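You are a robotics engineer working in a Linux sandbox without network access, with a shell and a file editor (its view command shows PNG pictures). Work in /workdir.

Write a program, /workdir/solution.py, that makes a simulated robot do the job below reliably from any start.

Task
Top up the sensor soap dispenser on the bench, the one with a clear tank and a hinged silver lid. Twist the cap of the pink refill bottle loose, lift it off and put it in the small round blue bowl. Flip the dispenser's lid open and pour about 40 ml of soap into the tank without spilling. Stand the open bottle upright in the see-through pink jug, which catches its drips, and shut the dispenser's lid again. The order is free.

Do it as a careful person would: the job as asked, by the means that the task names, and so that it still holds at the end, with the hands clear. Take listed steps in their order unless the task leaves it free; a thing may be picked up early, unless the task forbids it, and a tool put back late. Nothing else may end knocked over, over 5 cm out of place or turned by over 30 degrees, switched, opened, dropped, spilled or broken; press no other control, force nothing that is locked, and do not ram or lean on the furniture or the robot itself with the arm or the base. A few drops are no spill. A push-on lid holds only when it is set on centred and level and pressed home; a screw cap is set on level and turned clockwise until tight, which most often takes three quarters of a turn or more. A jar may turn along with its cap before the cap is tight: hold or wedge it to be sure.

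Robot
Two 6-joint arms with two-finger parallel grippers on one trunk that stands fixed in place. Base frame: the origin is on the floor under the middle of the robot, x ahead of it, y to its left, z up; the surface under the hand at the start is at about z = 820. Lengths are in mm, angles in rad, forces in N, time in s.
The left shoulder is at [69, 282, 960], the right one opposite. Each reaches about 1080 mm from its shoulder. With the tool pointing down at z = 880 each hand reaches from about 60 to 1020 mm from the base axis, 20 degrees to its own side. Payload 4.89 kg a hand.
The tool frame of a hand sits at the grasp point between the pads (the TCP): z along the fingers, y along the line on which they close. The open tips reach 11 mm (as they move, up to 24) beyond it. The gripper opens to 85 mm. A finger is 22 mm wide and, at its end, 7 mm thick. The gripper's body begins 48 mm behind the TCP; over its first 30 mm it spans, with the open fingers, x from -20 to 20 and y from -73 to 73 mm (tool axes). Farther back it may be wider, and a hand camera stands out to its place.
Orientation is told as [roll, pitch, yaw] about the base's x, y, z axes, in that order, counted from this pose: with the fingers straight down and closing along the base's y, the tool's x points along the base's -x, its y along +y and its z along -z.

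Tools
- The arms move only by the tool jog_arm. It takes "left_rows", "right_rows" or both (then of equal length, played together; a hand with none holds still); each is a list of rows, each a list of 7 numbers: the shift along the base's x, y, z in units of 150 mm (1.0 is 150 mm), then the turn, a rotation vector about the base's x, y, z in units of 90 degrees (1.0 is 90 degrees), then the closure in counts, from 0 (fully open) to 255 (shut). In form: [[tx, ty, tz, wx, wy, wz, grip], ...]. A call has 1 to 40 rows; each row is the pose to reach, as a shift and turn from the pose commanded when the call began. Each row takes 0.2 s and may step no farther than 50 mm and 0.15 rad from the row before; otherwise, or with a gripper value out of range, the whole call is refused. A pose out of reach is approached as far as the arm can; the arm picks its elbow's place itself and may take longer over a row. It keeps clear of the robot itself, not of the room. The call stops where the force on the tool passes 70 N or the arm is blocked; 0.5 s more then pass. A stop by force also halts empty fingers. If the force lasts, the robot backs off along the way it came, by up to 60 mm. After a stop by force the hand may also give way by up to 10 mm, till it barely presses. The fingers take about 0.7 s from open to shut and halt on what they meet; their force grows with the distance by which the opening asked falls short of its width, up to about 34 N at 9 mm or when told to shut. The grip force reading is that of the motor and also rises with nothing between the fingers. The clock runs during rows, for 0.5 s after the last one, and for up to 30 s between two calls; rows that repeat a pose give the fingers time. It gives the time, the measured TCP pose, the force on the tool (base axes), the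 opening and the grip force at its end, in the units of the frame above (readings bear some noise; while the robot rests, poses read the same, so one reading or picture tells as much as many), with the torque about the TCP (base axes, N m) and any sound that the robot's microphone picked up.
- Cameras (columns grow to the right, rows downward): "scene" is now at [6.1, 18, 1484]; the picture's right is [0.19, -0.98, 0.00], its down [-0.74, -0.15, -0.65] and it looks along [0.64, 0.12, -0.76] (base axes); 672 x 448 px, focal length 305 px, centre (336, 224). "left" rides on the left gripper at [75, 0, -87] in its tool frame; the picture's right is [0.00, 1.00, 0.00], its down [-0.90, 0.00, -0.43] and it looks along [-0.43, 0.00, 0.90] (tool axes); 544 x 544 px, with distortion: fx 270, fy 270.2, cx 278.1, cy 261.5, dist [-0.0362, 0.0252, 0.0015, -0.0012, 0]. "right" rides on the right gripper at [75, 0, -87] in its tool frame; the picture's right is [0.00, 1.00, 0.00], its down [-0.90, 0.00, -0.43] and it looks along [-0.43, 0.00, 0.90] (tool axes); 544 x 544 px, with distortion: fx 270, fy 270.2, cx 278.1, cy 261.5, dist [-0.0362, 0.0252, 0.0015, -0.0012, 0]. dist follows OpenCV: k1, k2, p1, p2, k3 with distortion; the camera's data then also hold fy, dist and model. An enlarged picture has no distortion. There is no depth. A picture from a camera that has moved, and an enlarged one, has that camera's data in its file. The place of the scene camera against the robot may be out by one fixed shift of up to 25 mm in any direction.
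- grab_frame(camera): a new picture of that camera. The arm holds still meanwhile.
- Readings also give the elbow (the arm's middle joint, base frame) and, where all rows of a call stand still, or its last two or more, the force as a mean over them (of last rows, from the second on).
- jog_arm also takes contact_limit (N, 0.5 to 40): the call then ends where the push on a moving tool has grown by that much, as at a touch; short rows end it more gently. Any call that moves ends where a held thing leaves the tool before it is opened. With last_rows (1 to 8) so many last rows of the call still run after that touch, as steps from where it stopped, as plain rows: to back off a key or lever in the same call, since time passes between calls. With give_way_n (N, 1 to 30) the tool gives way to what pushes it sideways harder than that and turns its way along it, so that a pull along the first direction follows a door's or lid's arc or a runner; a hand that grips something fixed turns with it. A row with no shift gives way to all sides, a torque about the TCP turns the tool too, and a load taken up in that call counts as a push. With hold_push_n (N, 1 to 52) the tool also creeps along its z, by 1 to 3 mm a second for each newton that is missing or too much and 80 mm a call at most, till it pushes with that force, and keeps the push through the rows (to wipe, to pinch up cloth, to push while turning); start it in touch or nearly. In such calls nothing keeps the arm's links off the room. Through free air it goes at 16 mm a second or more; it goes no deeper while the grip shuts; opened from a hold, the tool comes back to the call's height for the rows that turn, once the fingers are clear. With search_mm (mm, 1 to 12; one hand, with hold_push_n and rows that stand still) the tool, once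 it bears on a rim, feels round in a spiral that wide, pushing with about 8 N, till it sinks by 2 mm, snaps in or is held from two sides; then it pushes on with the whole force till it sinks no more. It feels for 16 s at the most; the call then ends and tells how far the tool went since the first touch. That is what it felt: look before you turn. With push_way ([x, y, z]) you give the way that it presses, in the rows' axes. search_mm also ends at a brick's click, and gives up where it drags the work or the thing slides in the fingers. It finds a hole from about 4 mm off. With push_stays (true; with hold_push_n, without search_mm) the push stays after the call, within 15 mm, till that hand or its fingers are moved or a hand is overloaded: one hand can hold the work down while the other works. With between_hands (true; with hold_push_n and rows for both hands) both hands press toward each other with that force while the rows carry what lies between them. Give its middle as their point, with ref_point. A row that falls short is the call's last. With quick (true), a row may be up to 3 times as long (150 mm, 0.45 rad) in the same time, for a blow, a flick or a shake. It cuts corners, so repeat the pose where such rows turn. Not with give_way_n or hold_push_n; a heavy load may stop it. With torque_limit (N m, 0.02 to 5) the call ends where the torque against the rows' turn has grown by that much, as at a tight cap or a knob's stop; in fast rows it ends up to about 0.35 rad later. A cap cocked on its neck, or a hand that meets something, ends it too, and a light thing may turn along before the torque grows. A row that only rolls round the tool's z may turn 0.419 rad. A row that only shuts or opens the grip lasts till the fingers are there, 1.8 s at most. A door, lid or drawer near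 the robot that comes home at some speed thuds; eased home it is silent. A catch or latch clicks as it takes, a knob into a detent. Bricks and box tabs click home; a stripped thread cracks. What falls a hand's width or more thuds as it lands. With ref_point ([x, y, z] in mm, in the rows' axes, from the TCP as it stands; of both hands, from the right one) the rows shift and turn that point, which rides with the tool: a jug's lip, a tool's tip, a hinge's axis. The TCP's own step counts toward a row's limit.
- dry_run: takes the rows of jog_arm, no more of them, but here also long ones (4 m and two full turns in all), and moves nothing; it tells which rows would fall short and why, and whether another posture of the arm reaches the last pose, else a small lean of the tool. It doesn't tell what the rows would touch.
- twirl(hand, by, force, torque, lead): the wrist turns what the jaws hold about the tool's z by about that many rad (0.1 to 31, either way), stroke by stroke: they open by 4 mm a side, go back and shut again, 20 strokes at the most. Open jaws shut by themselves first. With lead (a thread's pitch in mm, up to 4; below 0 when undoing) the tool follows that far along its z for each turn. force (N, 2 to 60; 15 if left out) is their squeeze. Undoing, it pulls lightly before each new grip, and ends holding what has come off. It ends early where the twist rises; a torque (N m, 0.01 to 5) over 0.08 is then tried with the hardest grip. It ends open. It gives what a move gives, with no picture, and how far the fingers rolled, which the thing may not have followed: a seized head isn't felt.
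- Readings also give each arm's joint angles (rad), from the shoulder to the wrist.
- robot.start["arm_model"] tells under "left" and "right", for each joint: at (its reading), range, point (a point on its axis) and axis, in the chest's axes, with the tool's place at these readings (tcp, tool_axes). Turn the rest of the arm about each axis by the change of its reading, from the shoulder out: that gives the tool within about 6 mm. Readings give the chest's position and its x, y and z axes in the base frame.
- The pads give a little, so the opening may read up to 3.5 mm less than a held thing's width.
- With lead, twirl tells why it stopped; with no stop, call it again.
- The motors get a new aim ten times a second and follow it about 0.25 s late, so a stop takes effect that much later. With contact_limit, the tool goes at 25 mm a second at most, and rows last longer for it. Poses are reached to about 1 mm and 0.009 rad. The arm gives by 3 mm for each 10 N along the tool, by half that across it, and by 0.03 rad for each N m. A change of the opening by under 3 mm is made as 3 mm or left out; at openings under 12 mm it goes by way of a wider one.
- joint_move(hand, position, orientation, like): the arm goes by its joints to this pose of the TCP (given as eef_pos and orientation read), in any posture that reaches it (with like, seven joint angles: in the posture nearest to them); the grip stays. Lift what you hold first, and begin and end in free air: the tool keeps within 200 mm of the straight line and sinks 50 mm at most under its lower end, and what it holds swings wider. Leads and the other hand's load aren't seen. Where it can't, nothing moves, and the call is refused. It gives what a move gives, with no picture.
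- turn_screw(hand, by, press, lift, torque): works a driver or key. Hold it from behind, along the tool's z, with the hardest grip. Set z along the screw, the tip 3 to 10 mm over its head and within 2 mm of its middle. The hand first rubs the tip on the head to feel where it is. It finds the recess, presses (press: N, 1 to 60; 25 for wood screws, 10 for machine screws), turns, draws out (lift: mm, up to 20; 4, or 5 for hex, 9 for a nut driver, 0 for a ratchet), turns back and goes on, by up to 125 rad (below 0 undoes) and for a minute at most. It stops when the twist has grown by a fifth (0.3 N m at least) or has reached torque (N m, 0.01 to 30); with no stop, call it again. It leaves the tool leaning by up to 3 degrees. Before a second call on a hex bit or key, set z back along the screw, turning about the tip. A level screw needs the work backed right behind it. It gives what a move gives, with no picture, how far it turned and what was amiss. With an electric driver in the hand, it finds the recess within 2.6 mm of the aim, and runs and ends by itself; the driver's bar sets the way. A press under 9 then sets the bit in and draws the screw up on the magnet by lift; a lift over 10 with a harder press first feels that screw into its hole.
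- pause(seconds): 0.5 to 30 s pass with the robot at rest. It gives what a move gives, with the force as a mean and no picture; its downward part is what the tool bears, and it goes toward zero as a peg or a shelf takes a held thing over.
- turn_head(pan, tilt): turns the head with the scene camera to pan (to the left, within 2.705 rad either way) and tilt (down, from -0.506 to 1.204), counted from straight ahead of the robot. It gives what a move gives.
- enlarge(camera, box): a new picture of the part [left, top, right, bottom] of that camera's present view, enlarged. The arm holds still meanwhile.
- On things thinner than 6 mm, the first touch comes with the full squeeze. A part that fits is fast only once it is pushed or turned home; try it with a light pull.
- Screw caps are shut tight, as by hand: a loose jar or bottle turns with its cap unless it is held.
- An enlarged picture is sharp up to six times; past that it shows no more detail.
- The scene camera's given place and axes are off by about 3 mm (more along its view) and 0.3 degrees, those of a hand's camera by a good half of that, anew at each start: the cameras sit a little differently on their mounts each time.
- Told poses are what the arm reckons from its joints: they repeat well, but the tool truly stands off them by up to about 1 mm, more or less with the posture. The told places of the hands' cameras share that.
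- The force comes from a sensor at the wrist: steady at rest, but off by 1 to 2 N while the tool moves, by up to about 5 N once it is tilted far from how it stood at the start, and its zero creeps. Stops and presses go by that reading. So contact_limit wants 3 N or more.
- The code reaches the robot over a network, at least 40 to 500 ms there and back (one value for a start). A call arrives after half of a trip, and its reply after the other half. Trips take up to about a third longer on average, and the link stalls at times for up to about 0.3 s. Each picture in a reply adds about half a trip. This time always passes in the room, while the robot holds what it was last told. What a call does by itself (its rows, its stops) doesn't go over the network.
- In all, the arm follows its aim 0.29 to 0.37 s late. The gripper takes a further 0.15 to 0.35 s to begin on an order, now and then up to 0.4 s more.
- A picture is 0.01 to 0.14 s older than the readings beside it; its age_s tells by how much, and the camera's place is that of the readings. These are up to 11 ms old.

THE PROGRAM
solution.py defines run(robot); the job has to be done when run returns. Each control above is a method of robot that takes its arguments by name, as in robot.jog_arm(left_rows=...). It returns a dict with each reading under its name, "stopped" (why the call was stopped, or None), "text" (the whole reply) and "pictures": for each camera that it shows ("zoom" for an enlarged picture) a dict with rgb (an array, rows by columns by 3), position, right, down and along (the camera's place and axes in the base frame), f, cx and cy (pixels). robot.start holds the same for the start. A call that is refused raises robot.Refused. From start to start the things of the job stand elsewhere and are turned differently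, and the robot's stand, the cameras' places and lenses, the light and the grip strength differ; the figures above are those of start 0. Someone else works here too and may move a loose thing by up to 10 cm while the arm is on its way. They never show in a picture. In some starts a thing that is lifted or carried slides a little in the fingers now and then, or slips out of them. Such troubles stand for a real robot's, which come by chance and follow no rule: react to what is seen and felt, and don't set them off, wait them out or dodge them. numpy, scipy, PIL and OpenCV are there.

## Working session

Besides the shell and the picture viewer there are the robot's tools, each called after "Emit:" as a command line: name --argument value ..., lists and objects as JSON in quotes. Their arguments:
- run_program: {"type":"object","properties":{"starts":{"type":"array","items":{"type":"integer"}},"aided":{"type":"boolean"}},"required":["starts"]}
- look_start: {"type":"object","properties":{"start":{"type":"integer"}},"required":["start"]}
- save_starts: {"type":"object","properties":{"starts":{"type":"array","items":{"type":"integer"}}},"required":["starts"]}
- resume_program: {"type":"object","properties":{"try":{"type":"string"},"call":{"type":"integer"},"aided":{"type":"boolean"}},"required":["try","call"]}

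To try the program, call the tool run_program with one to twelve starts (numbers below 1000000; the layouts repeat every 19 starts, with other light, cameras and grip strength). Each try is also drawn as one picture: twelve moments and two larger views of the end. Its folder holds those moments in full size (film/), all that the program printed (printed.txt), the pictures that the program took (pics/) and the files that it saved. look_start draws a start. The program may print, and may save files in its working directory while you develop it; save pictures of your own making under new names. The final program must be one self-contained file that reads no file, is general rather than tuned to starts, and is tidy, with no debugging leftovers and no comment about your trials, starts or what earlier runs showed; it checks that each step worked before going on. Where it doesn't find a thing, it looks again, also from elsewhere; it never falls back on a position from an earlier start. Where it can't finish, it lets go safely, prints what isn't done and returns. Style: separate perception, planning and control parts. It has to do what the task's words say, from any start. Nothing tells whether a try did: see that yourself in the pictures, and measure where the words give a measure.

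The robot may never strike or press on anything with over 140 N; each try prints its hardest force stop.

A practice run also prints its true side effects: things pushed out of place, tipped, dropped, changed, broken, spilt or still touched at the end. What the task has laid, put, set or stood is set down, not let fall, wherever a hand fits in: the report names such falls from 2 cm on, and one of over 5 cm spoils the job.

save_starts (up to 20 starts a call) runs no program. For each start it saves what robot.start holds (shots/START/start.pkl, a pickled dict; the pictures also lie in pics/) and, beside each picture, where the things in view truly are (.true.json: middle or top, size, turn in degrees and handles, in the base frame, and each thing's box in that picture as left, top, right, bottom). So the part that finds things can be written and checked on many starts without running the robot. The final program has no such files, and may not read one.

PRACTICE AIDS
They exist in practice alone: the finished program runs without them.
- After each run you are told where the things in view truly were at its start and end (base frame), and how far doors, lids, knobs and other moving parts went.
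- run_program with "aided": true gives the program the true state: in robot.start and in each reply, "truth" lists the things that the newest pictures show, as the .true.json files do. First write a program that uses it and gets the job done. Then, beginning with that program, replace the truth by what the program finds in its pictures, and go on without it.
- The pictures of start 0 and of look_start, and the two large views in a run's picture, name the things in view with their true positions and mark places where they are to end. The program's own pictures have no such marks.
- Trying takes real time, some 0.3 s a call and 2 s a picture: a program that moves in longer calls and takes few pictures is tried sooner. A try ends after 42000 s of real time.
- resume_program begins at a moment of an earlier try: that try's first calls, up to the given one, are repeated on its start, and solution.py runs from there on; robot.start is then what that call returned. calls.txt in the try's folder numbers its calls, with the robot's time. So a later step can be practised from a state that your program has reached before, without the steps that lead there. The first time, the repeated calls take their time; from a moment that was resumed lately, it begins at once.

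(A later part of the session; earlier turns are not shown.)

Emit:
run_program --starts '[19,20,22,23,24,25,28,29,34,35,36,37]' --aided true

```text
start 19: the program ran to its end; ended at 346 s after 184 calls; force stops 0; side effects: none; picture: runs/020_start19/film.png
truly, at the start (base frame, mm): soap refill bottle middle [613.0, 84.0, 894.0], turned -129.0 degrees; soap bowl middle [421.0, 194.0, 840.0], turned 167.0 degrees; sensor soap dispenser lid middle [526.0, -53.0, 975.0], turned to -0.0 degrees (shut 0.0, open 100.0); sensor soap dispenser middle [533.0, -83.0, 895.0], turned 12.0 degrees; pink mug top [445.0, 428.0, 824.0], turned -34.0 degrees; sensor soap dispenser switch middle [542.0, -130.0, 973.0], turned to -0.0 degrees (shut 0.0, open 24.0); soap refill bottle cap middle [613.0, 84.0, 961.0], turned -129.0 degrees; water mug middle [460.0, 418.0, 877.0], turned -34.0 degrees; measuring jug middle [734.0, -99.0, 883.0], turned -150.0 degrees; electric toothbrush button middle [755.0, 50.0, 920.0], slid to -0.0 (shut 0.0, open 2.0); battery tester minus spring middle [695.0, 255.0, 829.0], slid to -0.0 (shut 0.0, open 3.0); tumbler middle [720.0, -230.0, 868.0], turned -90.0 degrees; battery tester test button middle [695.0, 136.0, 839.0], slid to -0.0 (shut 0.0, open 2.0); battery tester middle [695.0, 193.0, 829.0], turned -90.0 degrees; electric toothbrush middle [770.0, 50.0, 931.0], turned -90.0 degrees
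truly, at the end (base frame, mm): soap refill bottle middle [425.0, 427.0, 898.0], turned -96.0 degrees; soap bowl middle [422.0, 195.0, 840.0], turned 167.0 degrees; sensor soap dispenser lid middle [526.0, -51.0, 975.0], turned to -0.0 degrees (shut 0.0, open 100.0); sensor soap dispenser middle [532.0, -82.0, 895.0], turned 10.0 degrees; sensor soap dispenser switch middle [540.0, -128.0, 973.0], turned to -0.0 degrees (shut 0.0, open 24.0); water mug middle [460.0, 418.0, 877.0], turned -34.0 degrees; soap refill bottle cap middle [424.0, 195.0, 839.0], turned 43.0 degrees
truly, parts that move: sensor soap dispenser lid turns from 0 (shut) to 100 (open) degrees: -0 at the start, -0 to 96.1 on the way, -0 at the end; sensor soap dispenser switch turns from 0 (shut) to 24 (open) degrees: -0 at the start, -0 to -0 on the way, -0 at the end; electric toothbrush button slides from 0 (shut) to 2 (open) mm: -0 at the start, -0 to -0 on the way, -0 at the end; battery tester minus spring slides from 0 (shut) to 3 (open) mm: -0 at the start, -0 to -0 on the way, -0 at the end; battery tester test button slides from 0 (shut) to 2 (open) mm: -0 at the start, -0 to -0 on the way, -0 at the end; bath thermometer button slides from 0 (shut) to 2 (open) mm: -0 at the start, -0 to -0 on the way, -0 at the end; make-up drawer slides from 0 (shut) to 495 (open) mm: 0 at the start, 0 to 0 on the way, 0 at the end; dental drawer slides from 0 (shut) to 495 (open) mm: 0 at the start, 0 to 0 on the way, 0 at the end
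Done: about 40 ml of soap poured.

start 20: the program ran to its end; ended at 361 s after 184 calls; force stops 0; side effects: none; picture: runs/020_start20/film.png
truly, at the start (base frame, mm): soap refill bottle middle [614.0, -4.0, 894.0], turned -53.0 degrees; soap bowl middle [530.0, 173.0, 840.0], turned -11.0 degrees; sensor soap dispenser lid middle [515.0, -294.0, 975.0], turned to -0.0 degrees (shut 0.0, open 100.0); sensor soap dispenser middle [520.0, -325.0, 895.0], turned 9.0 degrees; pink mug top [573.0, 383.0, 824.0], turned -29.0 degrees; sensor soap dispenser switch middle [528.0, -371.0, 973.0], turned to -0.0 degrees (shut 0.0, open 24.0); soap refill bottle cap middle [614.0, -4.0, 961.0], turned -53.0 degrees
truly, at the end (base frame, mm): soap refill bottle middle [573.0, 383.0, 898.0], turned -46.0 degrees; soap bowl middle [531.0, 174.0, 840.0], turned -11.0 degrees; sensor soap dispenser lid middle [516.0, -293.0, 975.0], turned to -0.0 degrees (shut 0.0, open 100.0); sensor soap dispenser middle [521.0, -324.0, 895.0], turned 10.0 degrees; pink mug top [573.0, 383.0, 824.0], turned -29.0 degrees; sensor soap dispenser switch middle [529.0, -370.0, 973.0], turned to -0.0 degrees (shut 0.0, open 24.0); water mug middle [589.0, 374.0, 877.0], turned -29.0 degrees
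truly, parts that move: sensor soap dispenser lid turns from 0 (shut) to 100 (open) degrees: -0 at the start, -0 to 96.5 on the way, -0 at the end; sensor soap dispenser switch turns from 0 (shut) to 24 (open) degrees: -0 at the start, -0 to -0 on the way, -0 at the end; bath thermometer button slides from 0 (shut) to 2 (open) mm: -0 at the start, -0 to -0 on the way, -0 at the end; make-up drawer slides from 0 (shut) to 495 (open) mm: 0 at the start, 0 to 0 on the way, 0 at the end; electric toothbrush button slides from 0 (shut) to 2 (open) mm: -0 at the start, -0 to -0 on the way, -0 at the end; battery tester test button slides from 0 (shut) to 2 (open) mm: -0 at the start, -0 to -0 on the way, -0 at the end; battery tester minus spring slides from 0 (shut) to 3 (open) mm: -0 at the start, -0 to -0 on the way, -0 at the end; dental drawer slides from 0 (shut) to 495 (open) mm: 0 at the start, 0 to 0 on the way, 0 at the end
Done: about 39 ml of soap poured.

start 22: the program ran to its end; ended at 397 s after 191 calls; force stops 0; side effects: none; picture: runs/020_start22/film.png
truly, at the start (base frame, mm): soap refill bottle middle [457.0, 84.0, 894.0], turned -139.0 degrees; soap bowl middle [475.0, 288.0, 840.0], turned 83.0 degrees; sensor soap dispenser lid middle [558.0, -230.0, 975.0], turned to -0.0 degrees (shut 0.0, open 100.0); sensor soap dispenser middle [553.0, -261.0, 895.0], turned -9.0 degrees; pink mug top [525.0, 489.0, 824.0], turned -29.0 degrees; sensor soap dispenser switch middle [546.0, -307.0, 973.0], turned to -0.0 degrees (shut 0.0, open 24.0); soap refill bottle cap middle [457.0, 84.0, 961.0], turned -139.0 degrees; tumbler middle [720.0, -230.0, 868.0], turned -90.0 degrees; bath thermometer button middle [681.0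, -330.0, 834.0], slid to -0.0 (shut 0.0, open 2.0); measuring jug middle [734.0, -99.0, 883.0], turned -150.0 degrees
truly, at the end (base frame, mm): soap refill bottle middle [521.0, 488.0, 898.0], turned -92.0 degrees; soap bowl middle [475.0, 288.0, 840.0], turned 83.0 degrees; sensor soap dispenser lid middle [558.0, -228.0, 975.0], turned to -0.0 degrees (shut 0.0, open 100.0); sensor soap dispenser middle [553.0, -259.0, 895.0], turned -10.0 degrees; pink mug top [525.0, 489.0, 824.0], turned -29.0 degrees; sensor soap dispenser switch middle [545.0, -306.0, 973.0], turned to -0.0 degrees (shut 0.0, open 24.0); soap refill bottle cap middle [474.0, 288.0, 839.0], turned 66.0 degrees; water mug middle [541.0, 480.0, 877.0], turned -29.0 degrees
truly, parts that move: sensor soap dispenser lid turns from 0 (shut) to 100 (open) degrees: -0 at the start, -0 to 97.2 on the way, -0 at the end; sensor soap dispenser switch turns from 0 (shut) to 24 (open) degrees: -0 at the start, -0 to -0 on the way, -0 at the end; bath thermometer button slides from 0 (shut) to 2 (open) mm: -0 at the start, -0 to -0 on the way, -0 at the end; electric toothbrush button slides from 0 (shut) to 2 (open) mm: -0 at the start, -0 to -0 on the way, -0 at the end; make-up drawer slides from 0 (shut) to 495 (open) mm: 0 at the start, 0 to 0 on the way, 0 at the end; battery tester test button slides from 0 (shut) to 2 (open) mm: -0 at the start, -0 to -0 on the way, -0 at the end; battery tester minus spring slides from 0 (shut) to 3 (open) mm: -0 at the start, -0 to -0 on the way, -0 at the end; dental drawer slides from 0 (shut) to 495 (open) mm: 0 at the start, 0 to 0 on the way, 0 at the end
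Done: about 40 ml of soap poured.

start 23: the program ran to its end; ended at 336 s after 177 calls; force stops 0; side effects: none; picture: runs/020_start23/film.png
truly, at the start (base frame, mm): soap refill bottle middle [508.0, -131.0, 894.0], turned 126.0 degrees; soap bowl middle [444.0, 65.0, 840.0], turned 39.0 degrees; sensor soap dispenser lid middle [561.0, -457.0, 975.0], turned to -0.0 degrees (shut 0.0, open 100.0); sensor soap dispenser middle [552.0, -427.0, 895.0], turned -164.0 degrees; pink mug top [501.0, 361.0, 824.0], turned 46.0 degrees; soap refill bottle cap middle [508.0, -131.0, 961.0], turned 126.0 degrees; sensor soap dispenser switch middle [539.0, -382.0, 973.0], turned to -0.0 degrees (shut 0.0, open 24.0); sponge middle [560.0, -580.0, 838.0]; powder brush middle [685.0, -579.0, 837.0], turned -90.0 degrees; cleaning cloth middle [518.0, -792.0, 821.0], its own corners [[411.0, -695.0, 821.0], [420.0, -892.0, 821.0], [618.0, -885.0, 821.0], [610.0, -688.0, 821.0]], 100% lying open
truly, at the end (base frame, mm): soap refill bottle middle [498.0, 362.0, 898.0], turned 177.0 degrees; soap bowl middle [445.0, 67.0, 840.0], turned 38.0 degrees; sensor soap dispenser lid middle [561.0, -458.0, 975.0], turned to -0.0 degrees (shut 0.0, open 100.0); sensor soap dispenser middle [553.0, -428.0, 895.0], turned -165.0 degrees; pink mug top [501.0, 361.0, 824.0], turned 46.0 degrees; sensor soap dispenser switch middle [540.0, -382.0, 973.0], turned to -0.0 degrees (shut 0.0, open 24.0); water mug middle [513.0, 374.0, 877.0], turned 46.0 degrees
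truly, parts that move: sensor soap dispenser lid turns from 0 (shut) to 100 (open) degrees: -0 at the start, -0 to 95.6 on the way, -0 at the end; sensor soap dispenser switch turns from 0 (shut) to 24 (open) degrees: -0 at the start, -0 to -0 on the way, -0 at the end; bath thermometer button slides from 0 (shut) to 2 (open) mm: -0 at the start, -0 to -0 on the way, -0 at the end; battery tester test button slides from 0 (shut) to 2 (open) mm: -0 at the start, -0 to -0 on the way, -0 at the end; electric toothbrush button slides from 0 (shut) to 2 (open) mm: -0 at the start, -0 to -0 on the way, -0 at the end; make-up drawer slides from 0 (shut) to 495 (open) mm: 0 at the start, 0 to 0 on the way, 0 at the end; battery tester minus spring slides from 0 (shut) to 3 (open) mm: -0 at the start, -0 to -0 on the way, -0 at the end; wax warmer dial turns from 0 (shut) to 160 (open) degrees: 0 at the start, 0 to 0 on the way, 0 at the end
Done: about 42 ml of soap poured.

start 24: the program ran to its end; ended at 367 s after 162 calls; force stops 0; side effects: none; picture: runs/020_start24/film.png
truly, at the start (base frame, mm): soap refill bottle middle [462.0, 30.0, 894.0], turned -22.0 degrees; soap bowl middle [537.0, 184.0, 840.0], turned 64.0 degrees; sensor soap dispenser lid middle [458.0, -114.0, 975.0], turned to -0.0 degrees (shut 0.0, open 100.0); sensor soap dispenser middle [432.0, -129.0, 895.0], turned -60.0 degrees; pink mug top [484.0, 338.0, 824.0], turned 89.0 degrees; soap refill bottle cap middle [462.0, 30.0, 961.0], turned -22.0 degrees; sensor soap dispenser switch middle [391.0, -153.0, 973.0], turned to -0.0 degrees (shut 0.0, open 24.0); electric toothbrush button middle [705.0, 50.0, 920.0], slid to -0.0 (shut 0.0, open 2.0); water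 mug middle [484.0, 356.0, 877.0], turned 89.0 degrees; battery tester test button middle [645.0, 136.0, 839.0], slid to -0.0 (shut 0.0, open 2.0); electric toothbrush middle [720.0, 50.0, 931.0], turned -90.0 degrees; battery tester middle [645.0, 193.0, 829.0], turned -90.0 degrees; battery tester minus spring middle [645.0, 255.0, 829.0], slid to -0.0 (shut 0.0, open 3.0)
truly, at the end (base frame, mm): soap refill bottle middle [482.0, 338.0, 898.0], turned 11.0 degrees; soap bowl middle [538.0, 186.0, 840.0], turned 64.0 degrees; sensor soap dispenser lid middle [460.0, -113.0, 975.0], turned to -0.0 degrees (shut 0.0, open 100.0); sensor soap dispenser middle [434.0, -128.0, 895.0], turned -59.0 degrees; sensor soap dispenser switch middle [393.0, -153.0, 973.0], turned to -0.0 degrees (shut 0.0, open 24.0); water mug middle [484.0, 356.0, 877.0], turned 89.0 degrees
truly, parts that move: sensor soap dispenser lid turns from 0 (shut) to 100 (open) degrees: -0 at the start, -0 to 96.2 on the way, -0 at the end; sensor soap dispenser switch turns from 0 (shut) to 24 (open) degrees: -0 at the start, -0 to -0 on the way, -0 at the end; electric toothbrush button slides from 0 (shut) to 2 (open) mm: -0 at the start, -0 to -0 on the way, -0 at the end; battery tester test button slides from 0 (shut) to 2 (open) mm: -0 at the start, -0 to -0 on the way, -0 at the end; battery tester minus spring slides from 0 (shut) to 3 (open) mm: -0 at the start, -0 to -0 on the way, -0 at the end; bath thermometer button slides from 0 (shut) to 2 (open) mm: -0 at the start, -0 to -0 on the way, -0 at the end; make-up drawer slides from 0 (shut) to 495 (open) mm: 0 at the start, 0 to 0 on the way, 0 at the end
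Done: about 40 ml of soap poured.

start 25: the program ran to its end; ended at 391 s after 189 calls; force stops 0; side effects: none; picture: runs/020_start25/film.png
truly, at the start (base frame, mm): soap refill bottle middle [435.0, -121.0, 894.0], turned -151.0 degrees; soap bowl middle [441.0, 194.0, 840.0], turned -21.0 degrees; sensor soap dispenser lid middle [470.0, -339.0, 975.0], turned to -0.0 degrees (shut 0.0, open 100.0); sensor soap dispenser middle [441.0, -329.0, 895.0], turned -109.0 degrees; pink mug top [503.0, 417.0, 824.0], turned -129.0 degrees; soap refill bottle cap middle [435.0, -121.0, 961.0], turned -151.0 degrees; sponge middle [560.0, -580.0, 838.0]; sensor soap dispenser switch middle [396.0, -314.0, 973.0], turned to -0.0 degrees (shut 0.0, open 24.0); powder brush middle [685.0, -579.0, 837.0], turned -90.0 degrees; bath thermometer button middle [681.0, -380.0, 834.0], slid to -0.0 (shut 0.0, open 2.0); hair dryer middle [844.0, -590.0, 860.0], turned 90.0 degrees; cleaning cloth middle [518.0, -792.0, 821.0], its own corners [[411.0, -695.0, 821.0], [420.0, -892.0, 821.0], [618.0, -885.0, 821.0], [610.0, -688.0, 821.0]], 100% lying open
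truly, at the end (base frame, mm): soap refill bottle middle [485.0, 413.0, 898.0], turned -99.0 degrees; soap bowl middle [441.0, 194.0, 840.0], turned -21.0 degrees; sensor soap dispenser lid middle [472.0, -339.0, 975.0], turned to -0.0 degrees (shut 0.0, open 100.0); sensor soap dispenser middle [442.0, -330.0, 895.0], turned -108.0 degrees; sensor soap dispenser switch middle [397.0, -315.0, 973.0], turned to -0.0 degrees (shut 0.0, open 24.0); water mug middle [491.0, 403.0, 877.0], turned -129.0 degrees; soap refill bottle cap middle [442.0, 194.0, 839.0], turned 59.0 degrees
truly, parts that move: sensor soap dispenser lid turns from 0 (shut) to 100 (open) degrees: -0 at the start, -0 to 96.5 on the way, -0 at the end; sensor soap dispenser switch turns from 0 (shut) to 24 (open) degrees: -0 at the start, -0 to -0 on the way, -0 at the end; bath thermometer button slides from 0 (shut) to 2 (open) mm: -0 at the start, -0 to -0 on the way, -0 at the end; make-up drawer slides from 0 (shut) to 495 (open) mm: 0 at the start, 0 to 0 on the way, 0 at the end; electric toothbrush button slides from 0 (shut) to 2 (open) mm: -0 at the start, -0 to -0 on the way, -0 at the end; battery tester test button slides from 0 (shut) to 2 (open) mm: -0 at the start, -0 to -0 on the way, -0 at the end; battery tester minus spring slides from 0 (shut) to 3 (open) mm: -0 at the start, -0 to -0 on the way, -0 at the end; dental drawer slides from 0 (shut) to 495 (open) mm: 0 at the start, 0 to 0 on the way, 0 at the end
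Done: about 41 ml of soap poured.

start 28: the program ran to its end; ended at 338 s after 184 calls; force stops 0; side effects: none; picture: runs/020_start28/film.png
truly, at the start (base frame, mm): soap refill bottle middle [573.0, 26.0, 894.0], turned 114.0 degrees; soap bowl middle [473.0, 197.0, 840.0], turned 110.0 degrees; sensor soap dispenser lid middle [603.0, -132.0, 975.0], turned to -0.0 degrees (shut 0.0, open 100.0); sensor soap dispenser middle [573.0, -138.0, 895.0], turned -79.0 degrees; pink mug top [583.0, 381.0, 824.0], turned -26.0 degrees; sensor soap dispenser switch middle [526.0, -147.0, 973.0], turned to -0.0 degrees (shut 0.0, open 24.0); soap refill bottle cap middle [573.0, 26.0, 961.0], turned 114.0 degrees
truly, at the end (base frame, mm): soap refill bottle middle [582.0, 384.0, 898.0], turned 152.0 degrees; soap bowl middle [473.0, 197.0, 840.0], turned 110.0 degrees; sensor soap dispenser lid middle [604.0, -132.0, 975.0], turned to -0.0 degrees (shut 0.0, open 100.0); sensor soap dispenser middle [573.0, -138.0, 895.0], turned -78.0 degrees; sensor soap dispenser switch middle [527.0, -148.0, 973.0], turned to -0.0 degrees (shut 0.0, open 24.0); water mug middle [599.0, 373.0, 877.0], turned -26.0 degrees; soap refill bottle cap middle [472.0, 198.0, 839.0], turned -51.0 degrees
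truly, parts that move: sensor soap dispenser lid turns from 0 (shut) to 100 (open) degrees: -0 at the start, -0 to 97 on the way, -0 at the end; sensor soap dispenser switch turns from 0 (shut) to 24 (open) degrees: -0 at the start, -0 to -0 on the way, -0 at the end; bath thermometer button slides from 0 (shut) to 2 (open) mm: -0 at the start, -0 to -0 on the way, -0 at the end; battery tester test button slides from 0 (shut) to 2 (open) mm: -0 at the start, -0 to -0 on the way, -0 at the end; electric toothbrush button slides from 0 (shut) to 2 (open) mm: -0 at the start, -0 to -0 on the way, -0 at the end; make-up drawer slides from 0 (shut) to 495 (open) mm: 0 at the start, 0 to 0 on the way, 0 at the end; battery tester minus spring slides from 0 (shut) to 3 (open) mm: -0 at the start, -0 to -0 on the way, -0 at the end; dental drawer slides from 0 (shut) to 495 (open) mm: 0 at the start, 0 to 0 on the way, 0 at the end
Done: about 41 ml of soap poured.

start 29: the program ran to its end; ended at 434 s after 184 calls; force stops 0; side effects: none; picture: runs/020_start29/film.png
truly, at the start (base frame, mm): soap refill bottle middle [562.0, 21.0, 894.0], turned -117.0 degrees; soap bowl middle [368.0, -55.0, 840.0], turned -17.0 degrees; sensor soap dispenser lid middle [493.0, -139.0, 975.0], turned to -0.0 degrees (shut 0.0, open 100.0); sensor soap dispenser middle [499.0, -169.0, 895.0], turned 11.0 degrees; pink mug top [403.0, 316.0, 824.0], turned -102.0 degrees; sensor soap dispenser switch middle [509.0, -216.0, 973.0], turned to -0.0 degrees (shut 0.0, open 24.0); soap refill bottle cap middle [562.0, 21.0, 961.0], turned -117.0 degrees; tumbler middle [670.0, -280.0, 868.0], turned -90.0 degrees; measuring jug middle [684.0, -149.0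, 883.0], turned -150.0 degrees; bath thermometer button middle [631.0, -380.0, 834.0], slid to -0.0 (shut 0.0, open 2.0); bath thermometer middle [701.0, -380.0, 826.0], turned 0.0 degrees; water mug middle [399.0, 298.0, 877.0], turned -102.0 degrees
truly, at the end (base frame, mm): soap refill bottle middle [384.0, 318.0, 898.0], turned -84.0 degrees; soap bowl middle [368.0, -55.0, 840.0], turned -17.0 degrees; sensor soap dispenser lid middle [494.0, -138.0, 975.0], turned to -0.0 degrees (shut 0.0, open 100.0); sensor soap dispenser middle [499.0, -168.0, 895.0], turned 11.0 degrees; sensor soap dispenser switch middle [508.0, -215.0, 973.0], turned to -0.0 degrees (shut 0.0, open 24.0); water mug middle [399.0, 298.0, 877.0], turned -102.0 degrees
truly, parts that move: sensor soap dispenser lid turns from 0 (shut) to 100 (open) degrees: -0 at the start, -0 to 97.6 on the way, -0 at the end; sensor soap dispenser switch turns from 0 (shut) to 24 (open) degrees: -0 at the start, -0 to -0 on the way, -0 at the end; bath thermometer button slides from 0 (shut) to 2 (open) mm: -0 at the start, -0 to -0 on the way, -0 at the end; electric toothbrush button slides from 0 (shut) to 2 (open) mm: -0 at the start, -0 to -0 on the way, -0 at the end; battery tester test button slides from 0 (shut) to 2 (open) mm: -0 at the start, -0 to -0 on the way, -0 at the end; make-up drawer slides from 0 (shut) to 495 (open) mm: 0 at the start, 0 to 0 on the way, 0 at the end; battery tester minus spring slides from 0 (shut) to 3 (open) mm: -0 at the start, -0 to -0 on the way, -0 at the end; dental drawer slides from 0 (shut) to 495 (open) mm: 0 at the start, 0 to 0 on the way, 0 at the end
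Done: about 41 ml of soap poured.

start 34: the program ran to its end; ended at 353 s after 188 calls; force stops 0; side effects: none; picture: runs/020_start34/film.png
truly, at the start (base frame, mm): soap refill bottle middle [582.0, -49.0, 894.0], turned -130.0 degrees; soap bowl middle [497.0, 120.0, 840.0], turned 133.0 degrees; sensor soap dispenser lid middle [454.0, -243.0, 975.0], turned to -0.0 degrees (shut 0.0, open 100.0); sensor soap dispenser middle [484.0, -251.0, 895.0], turned 74.0 degrees; sensor soap dispenser switch middle [529.0, -265.0, 973.0], turned to -0.0 degrees (shut 0.0, open 24.0); soap refill bottle cap middle [582.0, -49.0, 961.0], turned -130.0 degrees
truly, at the end (base frame, mm): soap refill bottle middle [512.0, 294.0, 898.0], turned -86.0 degrees; soap bowl middle [497.0, 120.0, 840.0], turned 132.0 degrees; sensor soap dispenser lid middle [453.0, -241.0, 975.0], turned to -0.0 degrees (shut 0.0, open 100.0); sensor soap dispenser middle [483.0, -250.0, 895.0], turned 74.0 degrees; sensor soap dispenser switch middle [529.0, -262.0, 973.0], turned to -0.0 degrees (shut 0.0, open 24.0); water mug middle [541.0, 300.0, 877.0], turned 42.0 degrees
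truly, parts that move: sensor soap dispenser lid turns from 0 (shut) to 100 (open) degrees: -0 at the start, -0 to 96.7 on the way, -0 at the end; sensor soap dispenser switch turns from 0 (shut) to 24 (open) degrees: -0 at the start, -0 to -0 on the way, -0 at the end; bath thermometer button slides from 0 (shut) to 2 (open) mm: -0 at the start, -0 to -0 on the way, -0 at the end; electric toothbrush button slides from 0 (shut) to 2 (open) mm: -0 at the start, -0 to -0 on the way, -0 at the end; make-up drawer slides from 0 (shut) to 495 (open) mm: 0 at the start, 0 to 0 on the way, 0 at the end; battery tester test button slides from 0 (shut) to 2 (open) mm: -0 at the start, -0 to -0 on the way, -0 at the end; battery tester minus spring slides from 0 (shut) to 3 (open) mm: -0 at the start, -0 to -0 on the way, -0 at the end
fetch_bottle: the bottle slipped out of the left hand
Done: about 41 ml of soap poured.

start 35: the program ran to its end; ended at 430 s after 246 calls; force stops 0; side effects: none; picture: runs/020_start35/film.png
truly, at the start (base frame, mm): soap refill bottle middle [621.0, -11.0, 894.0], turned 103.0 degrees; soap bowl middle [569.0, 92.0, 840.0], turned 4.0 degrees; sensor soap dispenser lid middle [524.0, -431.0, 975.0], turned to -0.0 degrees (shut 0.0, open 100.0); sensor soap dispenser middle [554.0, -424.0, 895.0], turned 103.0 degrees; soap refill bottle cap middle [621.0, -11.0, 961.0], turned 103.0 degrees; sensor soap dispenser switch middle [600.0, -413.0, 973.0], turned to -0.0 degrees (shut 0.0, open 24.0); water mug middle [560.0, 226.0, 877.0], turned 170.0 degrees
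truly, at the end (base frame, mm): soap refill bottle middle [577.0, 227.0, 898.0], turned 88.0 degrees; soap bowl middle [570.0, 95.0, 840.0], turned 3.0 degrees; sensor soap dispenser lid middle [523.0, -431.0, 975.0], turned to -0.0 degrees (shut 0.0, open 100.0); sensor soap dispenser middle [554.0, -425.0, 895.0], turned 101.0 degrees; pink mug top [578.0, 223.0, 824.0], turned 170.0 degrees; sensor soap dispenser switch middle [600.0, -417.0, 973.0], turned to -0.0 degrees (shut 0.0, open 24.0); water mug middle [560.0, 226.0, 877.0], turned 170.0 degrees
truly, parts that move: sensor soap dispenser lid turns from 0 (shut) to 100 (open) degrees: -0 at the start, -0 to 96.3 on the way, -0 at the end; sensor soap dispenser switch turns from 0 (shut) to 24 (open) degrees: -0 at the start, -0 to -0 on the way, -0 at the end; bath thermometer button slides from 0 (shut) to 2 (open) mm: -0 at the start, -0 to -0 on the way, -0 at the end; make-up drawer slides from 0 (shut) to 495 (open) mm: 0 at the start, 0 to 0 on the way, 0 at the end; battery tester test button slides from 0 (shut) to 2 (open) mm: -0 at the start, -0 to -0 on the way, -0 at the end; battery tester minus spring slides from 0 (shut) to 3 (open) mm: -0 at the start, -0 to -0 on the way, -0 at the end; electric toothbrush button slides from 0 (shut) to 2 (open) mm: -0 at the start, -0 to -0 on the way, -0 at the end; dental drawer slides from 0 (shut) to 495 (open) mm: 0 at the start, 0 to 0 on the way, 0 at the end
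Done: about 39 ml of soap poured.

start 36: the program crashed; ended at 136 s after 71 calls; force stops 0; side effects: soap refill is still touched; picture: runs/020_start36/film.png
truly, at the start (base frame, mm): soap refill bottle middle [382.0, -37.0, 894.0], turned 7.0 degrees; soap bowl middle [370.0, 166.0, 840.0], turned -20.0 degrees; sensor soap dispenser lid middle [456.0, -236.0, 975.0], turned to -0.0 degrees (shut 0.0, open 100.0); sensor soap dispenser middle [449.0, -266.0, 895.0], turned -12.0 degrees; soap refill bottle cap middle [382.0, -37.0, 961.0], turned 7.0 degrees; sensor soap dispenser switch middle [439.0, -313.0, 973.0], turned to -0.0 degrees (shut 0.0, open 24.0); electric toothbrush button middle [705.0, 50.0, 920.0], slid to -0.0 (shut 0.0, open 2.0)
truly, at the end (base frame, mm): soap refill bottle middle [521.0, -400.0, 1181.0], turned 0.0 degrees; soap bowl middle [370.0, 166.0, 840.0], turned -20.0 degrees; sensor soap dispenser lid middle [467.0, -186.0, 1013.0], turned to 96.6 degrees (shut 0.0, open 100.0); sensor soap dispenser middle [449.0, -265.0, 895.0], turned -13.0 degrees; pink mug top [476.0, 504.0, 824.0], turned 149.0 degrees; soap refill bottle cap middle [520.0, -399.0, 1248.0], turned 0.0 degrees; sensor soap dispenser switch middle [439.0, -311.0, 973.0], turned to -0.0 degrees (shut 0.0, open 24.0); battery tester test button middle [645.0, 136.0, 839.0], slid to -0.0 (shut 0.0, open 2.0); battery tester middle [645.0, 193.0, 829.0], turned -90.0 degrees; battery tester minus spring middle [645.0, 255.0, 829.0], slid to -0.0 (shut 0.0, open 3.0); electric toothbrush button middle [705.0, 50.0, 920.0], slid to -0.0 (shut 0.0, open 2.0); sponge middle [510.0, -530.0, 838.0]; bath thermometer button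 middle [631.0, -330.0, 834.0], slid to -0.0 (shut 0.0, open 2.0); electric toothbrush middle [720.0, 50.0, 931.0], turned -90.0 degrees; bath thermometer middle [701.0, -330.0, 826.0], turned 0.0 degrees; tumbler middle [670.0, -230.0, 868.0], turned -90.0 degrees
truly, parts that move: sensor soap dispenser lid turns from 0 (shut) to 100 (open) degrees: -0 at the start, -0 to 96.6 on the way, 96.6 at the end; sensor soap dispenser switch turns from 0 (shut) to 24 (open) degrees: -0 at the start, -0 to -0 on the way, -0 at the end; electric toothbrush button slides from 0 (shut) to 2 (open) mm: -0 at the start, -0 to -0 on the way, -0 at the end; bath thermometer button slides from 0 (shut) to 2 (open) mm: -0 at the start, -0 to -0 on the way, -0 at the end; make-up drawer slides from 0 (shut) to 495 (open) mm: 0 at the start, 0 to 0 on the way, 0 at the end; battery tester test button slides from 0 (shut) to 2 (open) mm: -0 at the start, -0 to -0 on the way, -0 at the end; battery tester minus spring slides from 0 (shut) to 3 (open) mm: -0 at the start, -0 to -0 on the way, -0 at the end
undo_cap: the bottle's top is not where it should be
Traceback (most recent call last):
  File "solution.py", line 1468, in run
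    job.work()
    ~~~~~~~~^^
  File "solution.py", line 1452, in work
    step()
    ~~~~^^
  File "solution.py", line 1536, in g
    try: r = f(self, *a, **k)
             ~^^^^^^^^^^^^^^^
  File "solution.py", line 1346, in check_cap_in_bowl
    cap, _ = self.find("cap", "left", self.top_grip_at("cap", 170))
             ~~~~~~~~~^^^^^^^^^^^^^^^^^^^^^^^^^^^^^^^^^^^^^^^^^^^^^
  File "solution.py", line 1122, in find
    expected = self.room.things[name]
               ~~~~~~~~~~~~~~~~^^^^^^
KeyError: 'cap'

start 37: the program ran to its end; ended at 340 s after 184 calls; force stops 0; side effects: none; picture: runs/020_start37/film.png
truly, at the start (base frame, mm): soap refill bottle middle [626.0, -197.0, 894.0], turned 111.0 degrees; soap bowl middle [542.0, -34.0, 840.0], turned 114.0 degrees; sensor soap dispenser lid middle [559.0, -406.0, 975.0], turned to -0.0 degrees (shut 0.0, open 100.0); sensor soap dispenser middle [528.0, -408.0, 895.0], turned -86.0 degrees; pink mug top [606.0, 297.0, 824.0], turned -3.0 degrees; sensor soap dispenser switch middle [481.0, -412.0, 973.0], turned to -0.0 degrees (shut 0.0, open 24.0); soap refill bottle cap middle [626.0, -197.0, 961.0], turned 111.0 degrees
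truly, at the end (base frame, mm): soap refill bottle middle [602.0, 300.0, 898.0], turned 121.0 degrees; soap bowl middle [542.0, -35.0, 840.0], turned 114.0 degrees; sensor soap dispenser lid middle [562.0, -407.0, 975.0], turned to -0.0 degrees (shut 0.0, open 100.0); sensor soap dispenser middle [530.0, -409.0, 895.0], turned -86.0 degrees; pink mug top [606.0, 297.0, 824.0], turned -3.0 degrees; sensor soap dispenser switch middle [483.0, -412.0, 973.0], turned to -0.0 degrees (shut 0.0, open 24.0); water mug middle [624.0, 296.0, 877.0], turned -3.0 degrees
truly, parts that move: sensor soap dispenser lid turns from 0 (shut) to 100 (open) degrees: -0 at the start, -0 to 95.6 on the way, -0 at the end; sensor soap dispenser switch turns from 0 (shut) to 24 (open) degrees: -0 at the start, -0 to -0 on the way, -0 at the end; bath thermometer button slides from 0 (shut) to 2 (open) mm: -0 at the start, -0 to -0 on the way, -0 at the end; make-up drawer slides from 0 (shut) to 495 (open) mm: 0 at the start, 0 to 0 on the way, 0 at the end; electric toothbrush button slides from 0 (shut) to 2 (open) mm: -0 at the start, -0 to -0 on the way, -0 at the end; battery tester test button slides from 0 (shut) to 2 (open) mm: -0 at the start, -0 to -0 on the way, -0 at the end; battery tester minus spring slides from 0 (shut) to 3 (open) mm: -0 at the start, -0 to -0 on the way, -0 at the end; dental drawer slides from 0 (shut) to 495 (open) mm: 0 at the start, 0 to 0 on the way, 0 at the end
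Done: about 39 ml of soap poured.
```

```bash
cd /workdir; ls; ls dev; ls runs | tail -20; wc -l dev/p*.py; cat dev/build.sh; cat dev/show.sh
```

```text
__pycache__
dev
pics
runs
shots
solution.py
start0
v
base0.py
build.sh
dbg.py
e1.py
e2.py
e3.py
e4.py
e5.py
e5h.py
e6.py
e7.py
e8.py
e9.py
kin0.py
lib.py
lv.py
mock.py
mont.py
ov.py
p0_head.py
p1_perception.py
p2_planning.py
p3_control.py
p3_old.py
seg.pkl
shots.py
show.sh
sub.py
t_bias.py
t_dangle.py
t_gauge.py
t_held.py
t_mount.py
t_plan.py
t_survey.py
util.py
x1.py
017_start11
017_start12
017_start13
017_start14
017_start9
018_start9
019_start14
019_start9
020_start19
020_start20
020_start22
020_start23
020_start24
020_start25
020_start28
020_start29
020_start34
020_start35
020_start36
020_start37
  112 dev/p0_head.py
  440 dev/p1_perception.py
  369 dev/p2_planning.py
  551 dev/p3_control.py
  380 dev/p3_old.py
 1852 total
#!/bin/bash
cd /workdir/dev; cat p0_head.py p1_perception.py p2_planning.py p3_control.py > ../solution.py
[ "$1" = final ] || cat dbg.py >> ../solution.py
[ -n "$2" ] && cat $2 >> ../solution.py
python3 -m py_compile ../solution.py && wc -l ../solution.py
#!/bin/bash
# compact view of the logs of the newest run call; $1: extra pattern to drop; $2: run number
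cd /workdir; n=$(ls runs | tail -1 | cut -d_ -f1); [ -n "$2" ] && n=$2
for d in runs/${n}_*; do echo "## $d"; grep -Ev "survey|mount|gripper_outline|body_outline|open_bottle_outline|\] label|grip (right|left) [1-9]|met False|== |STOP jog_arm stopped in row .*force on the tool changed|STOP twirl it has come off${1:+|$1}" $d/log.txt | cut -c1-140 | awk '/\] read /{if ($4>0.5) printf "%s/%s ", $7,$4; next} {print}'; done
```

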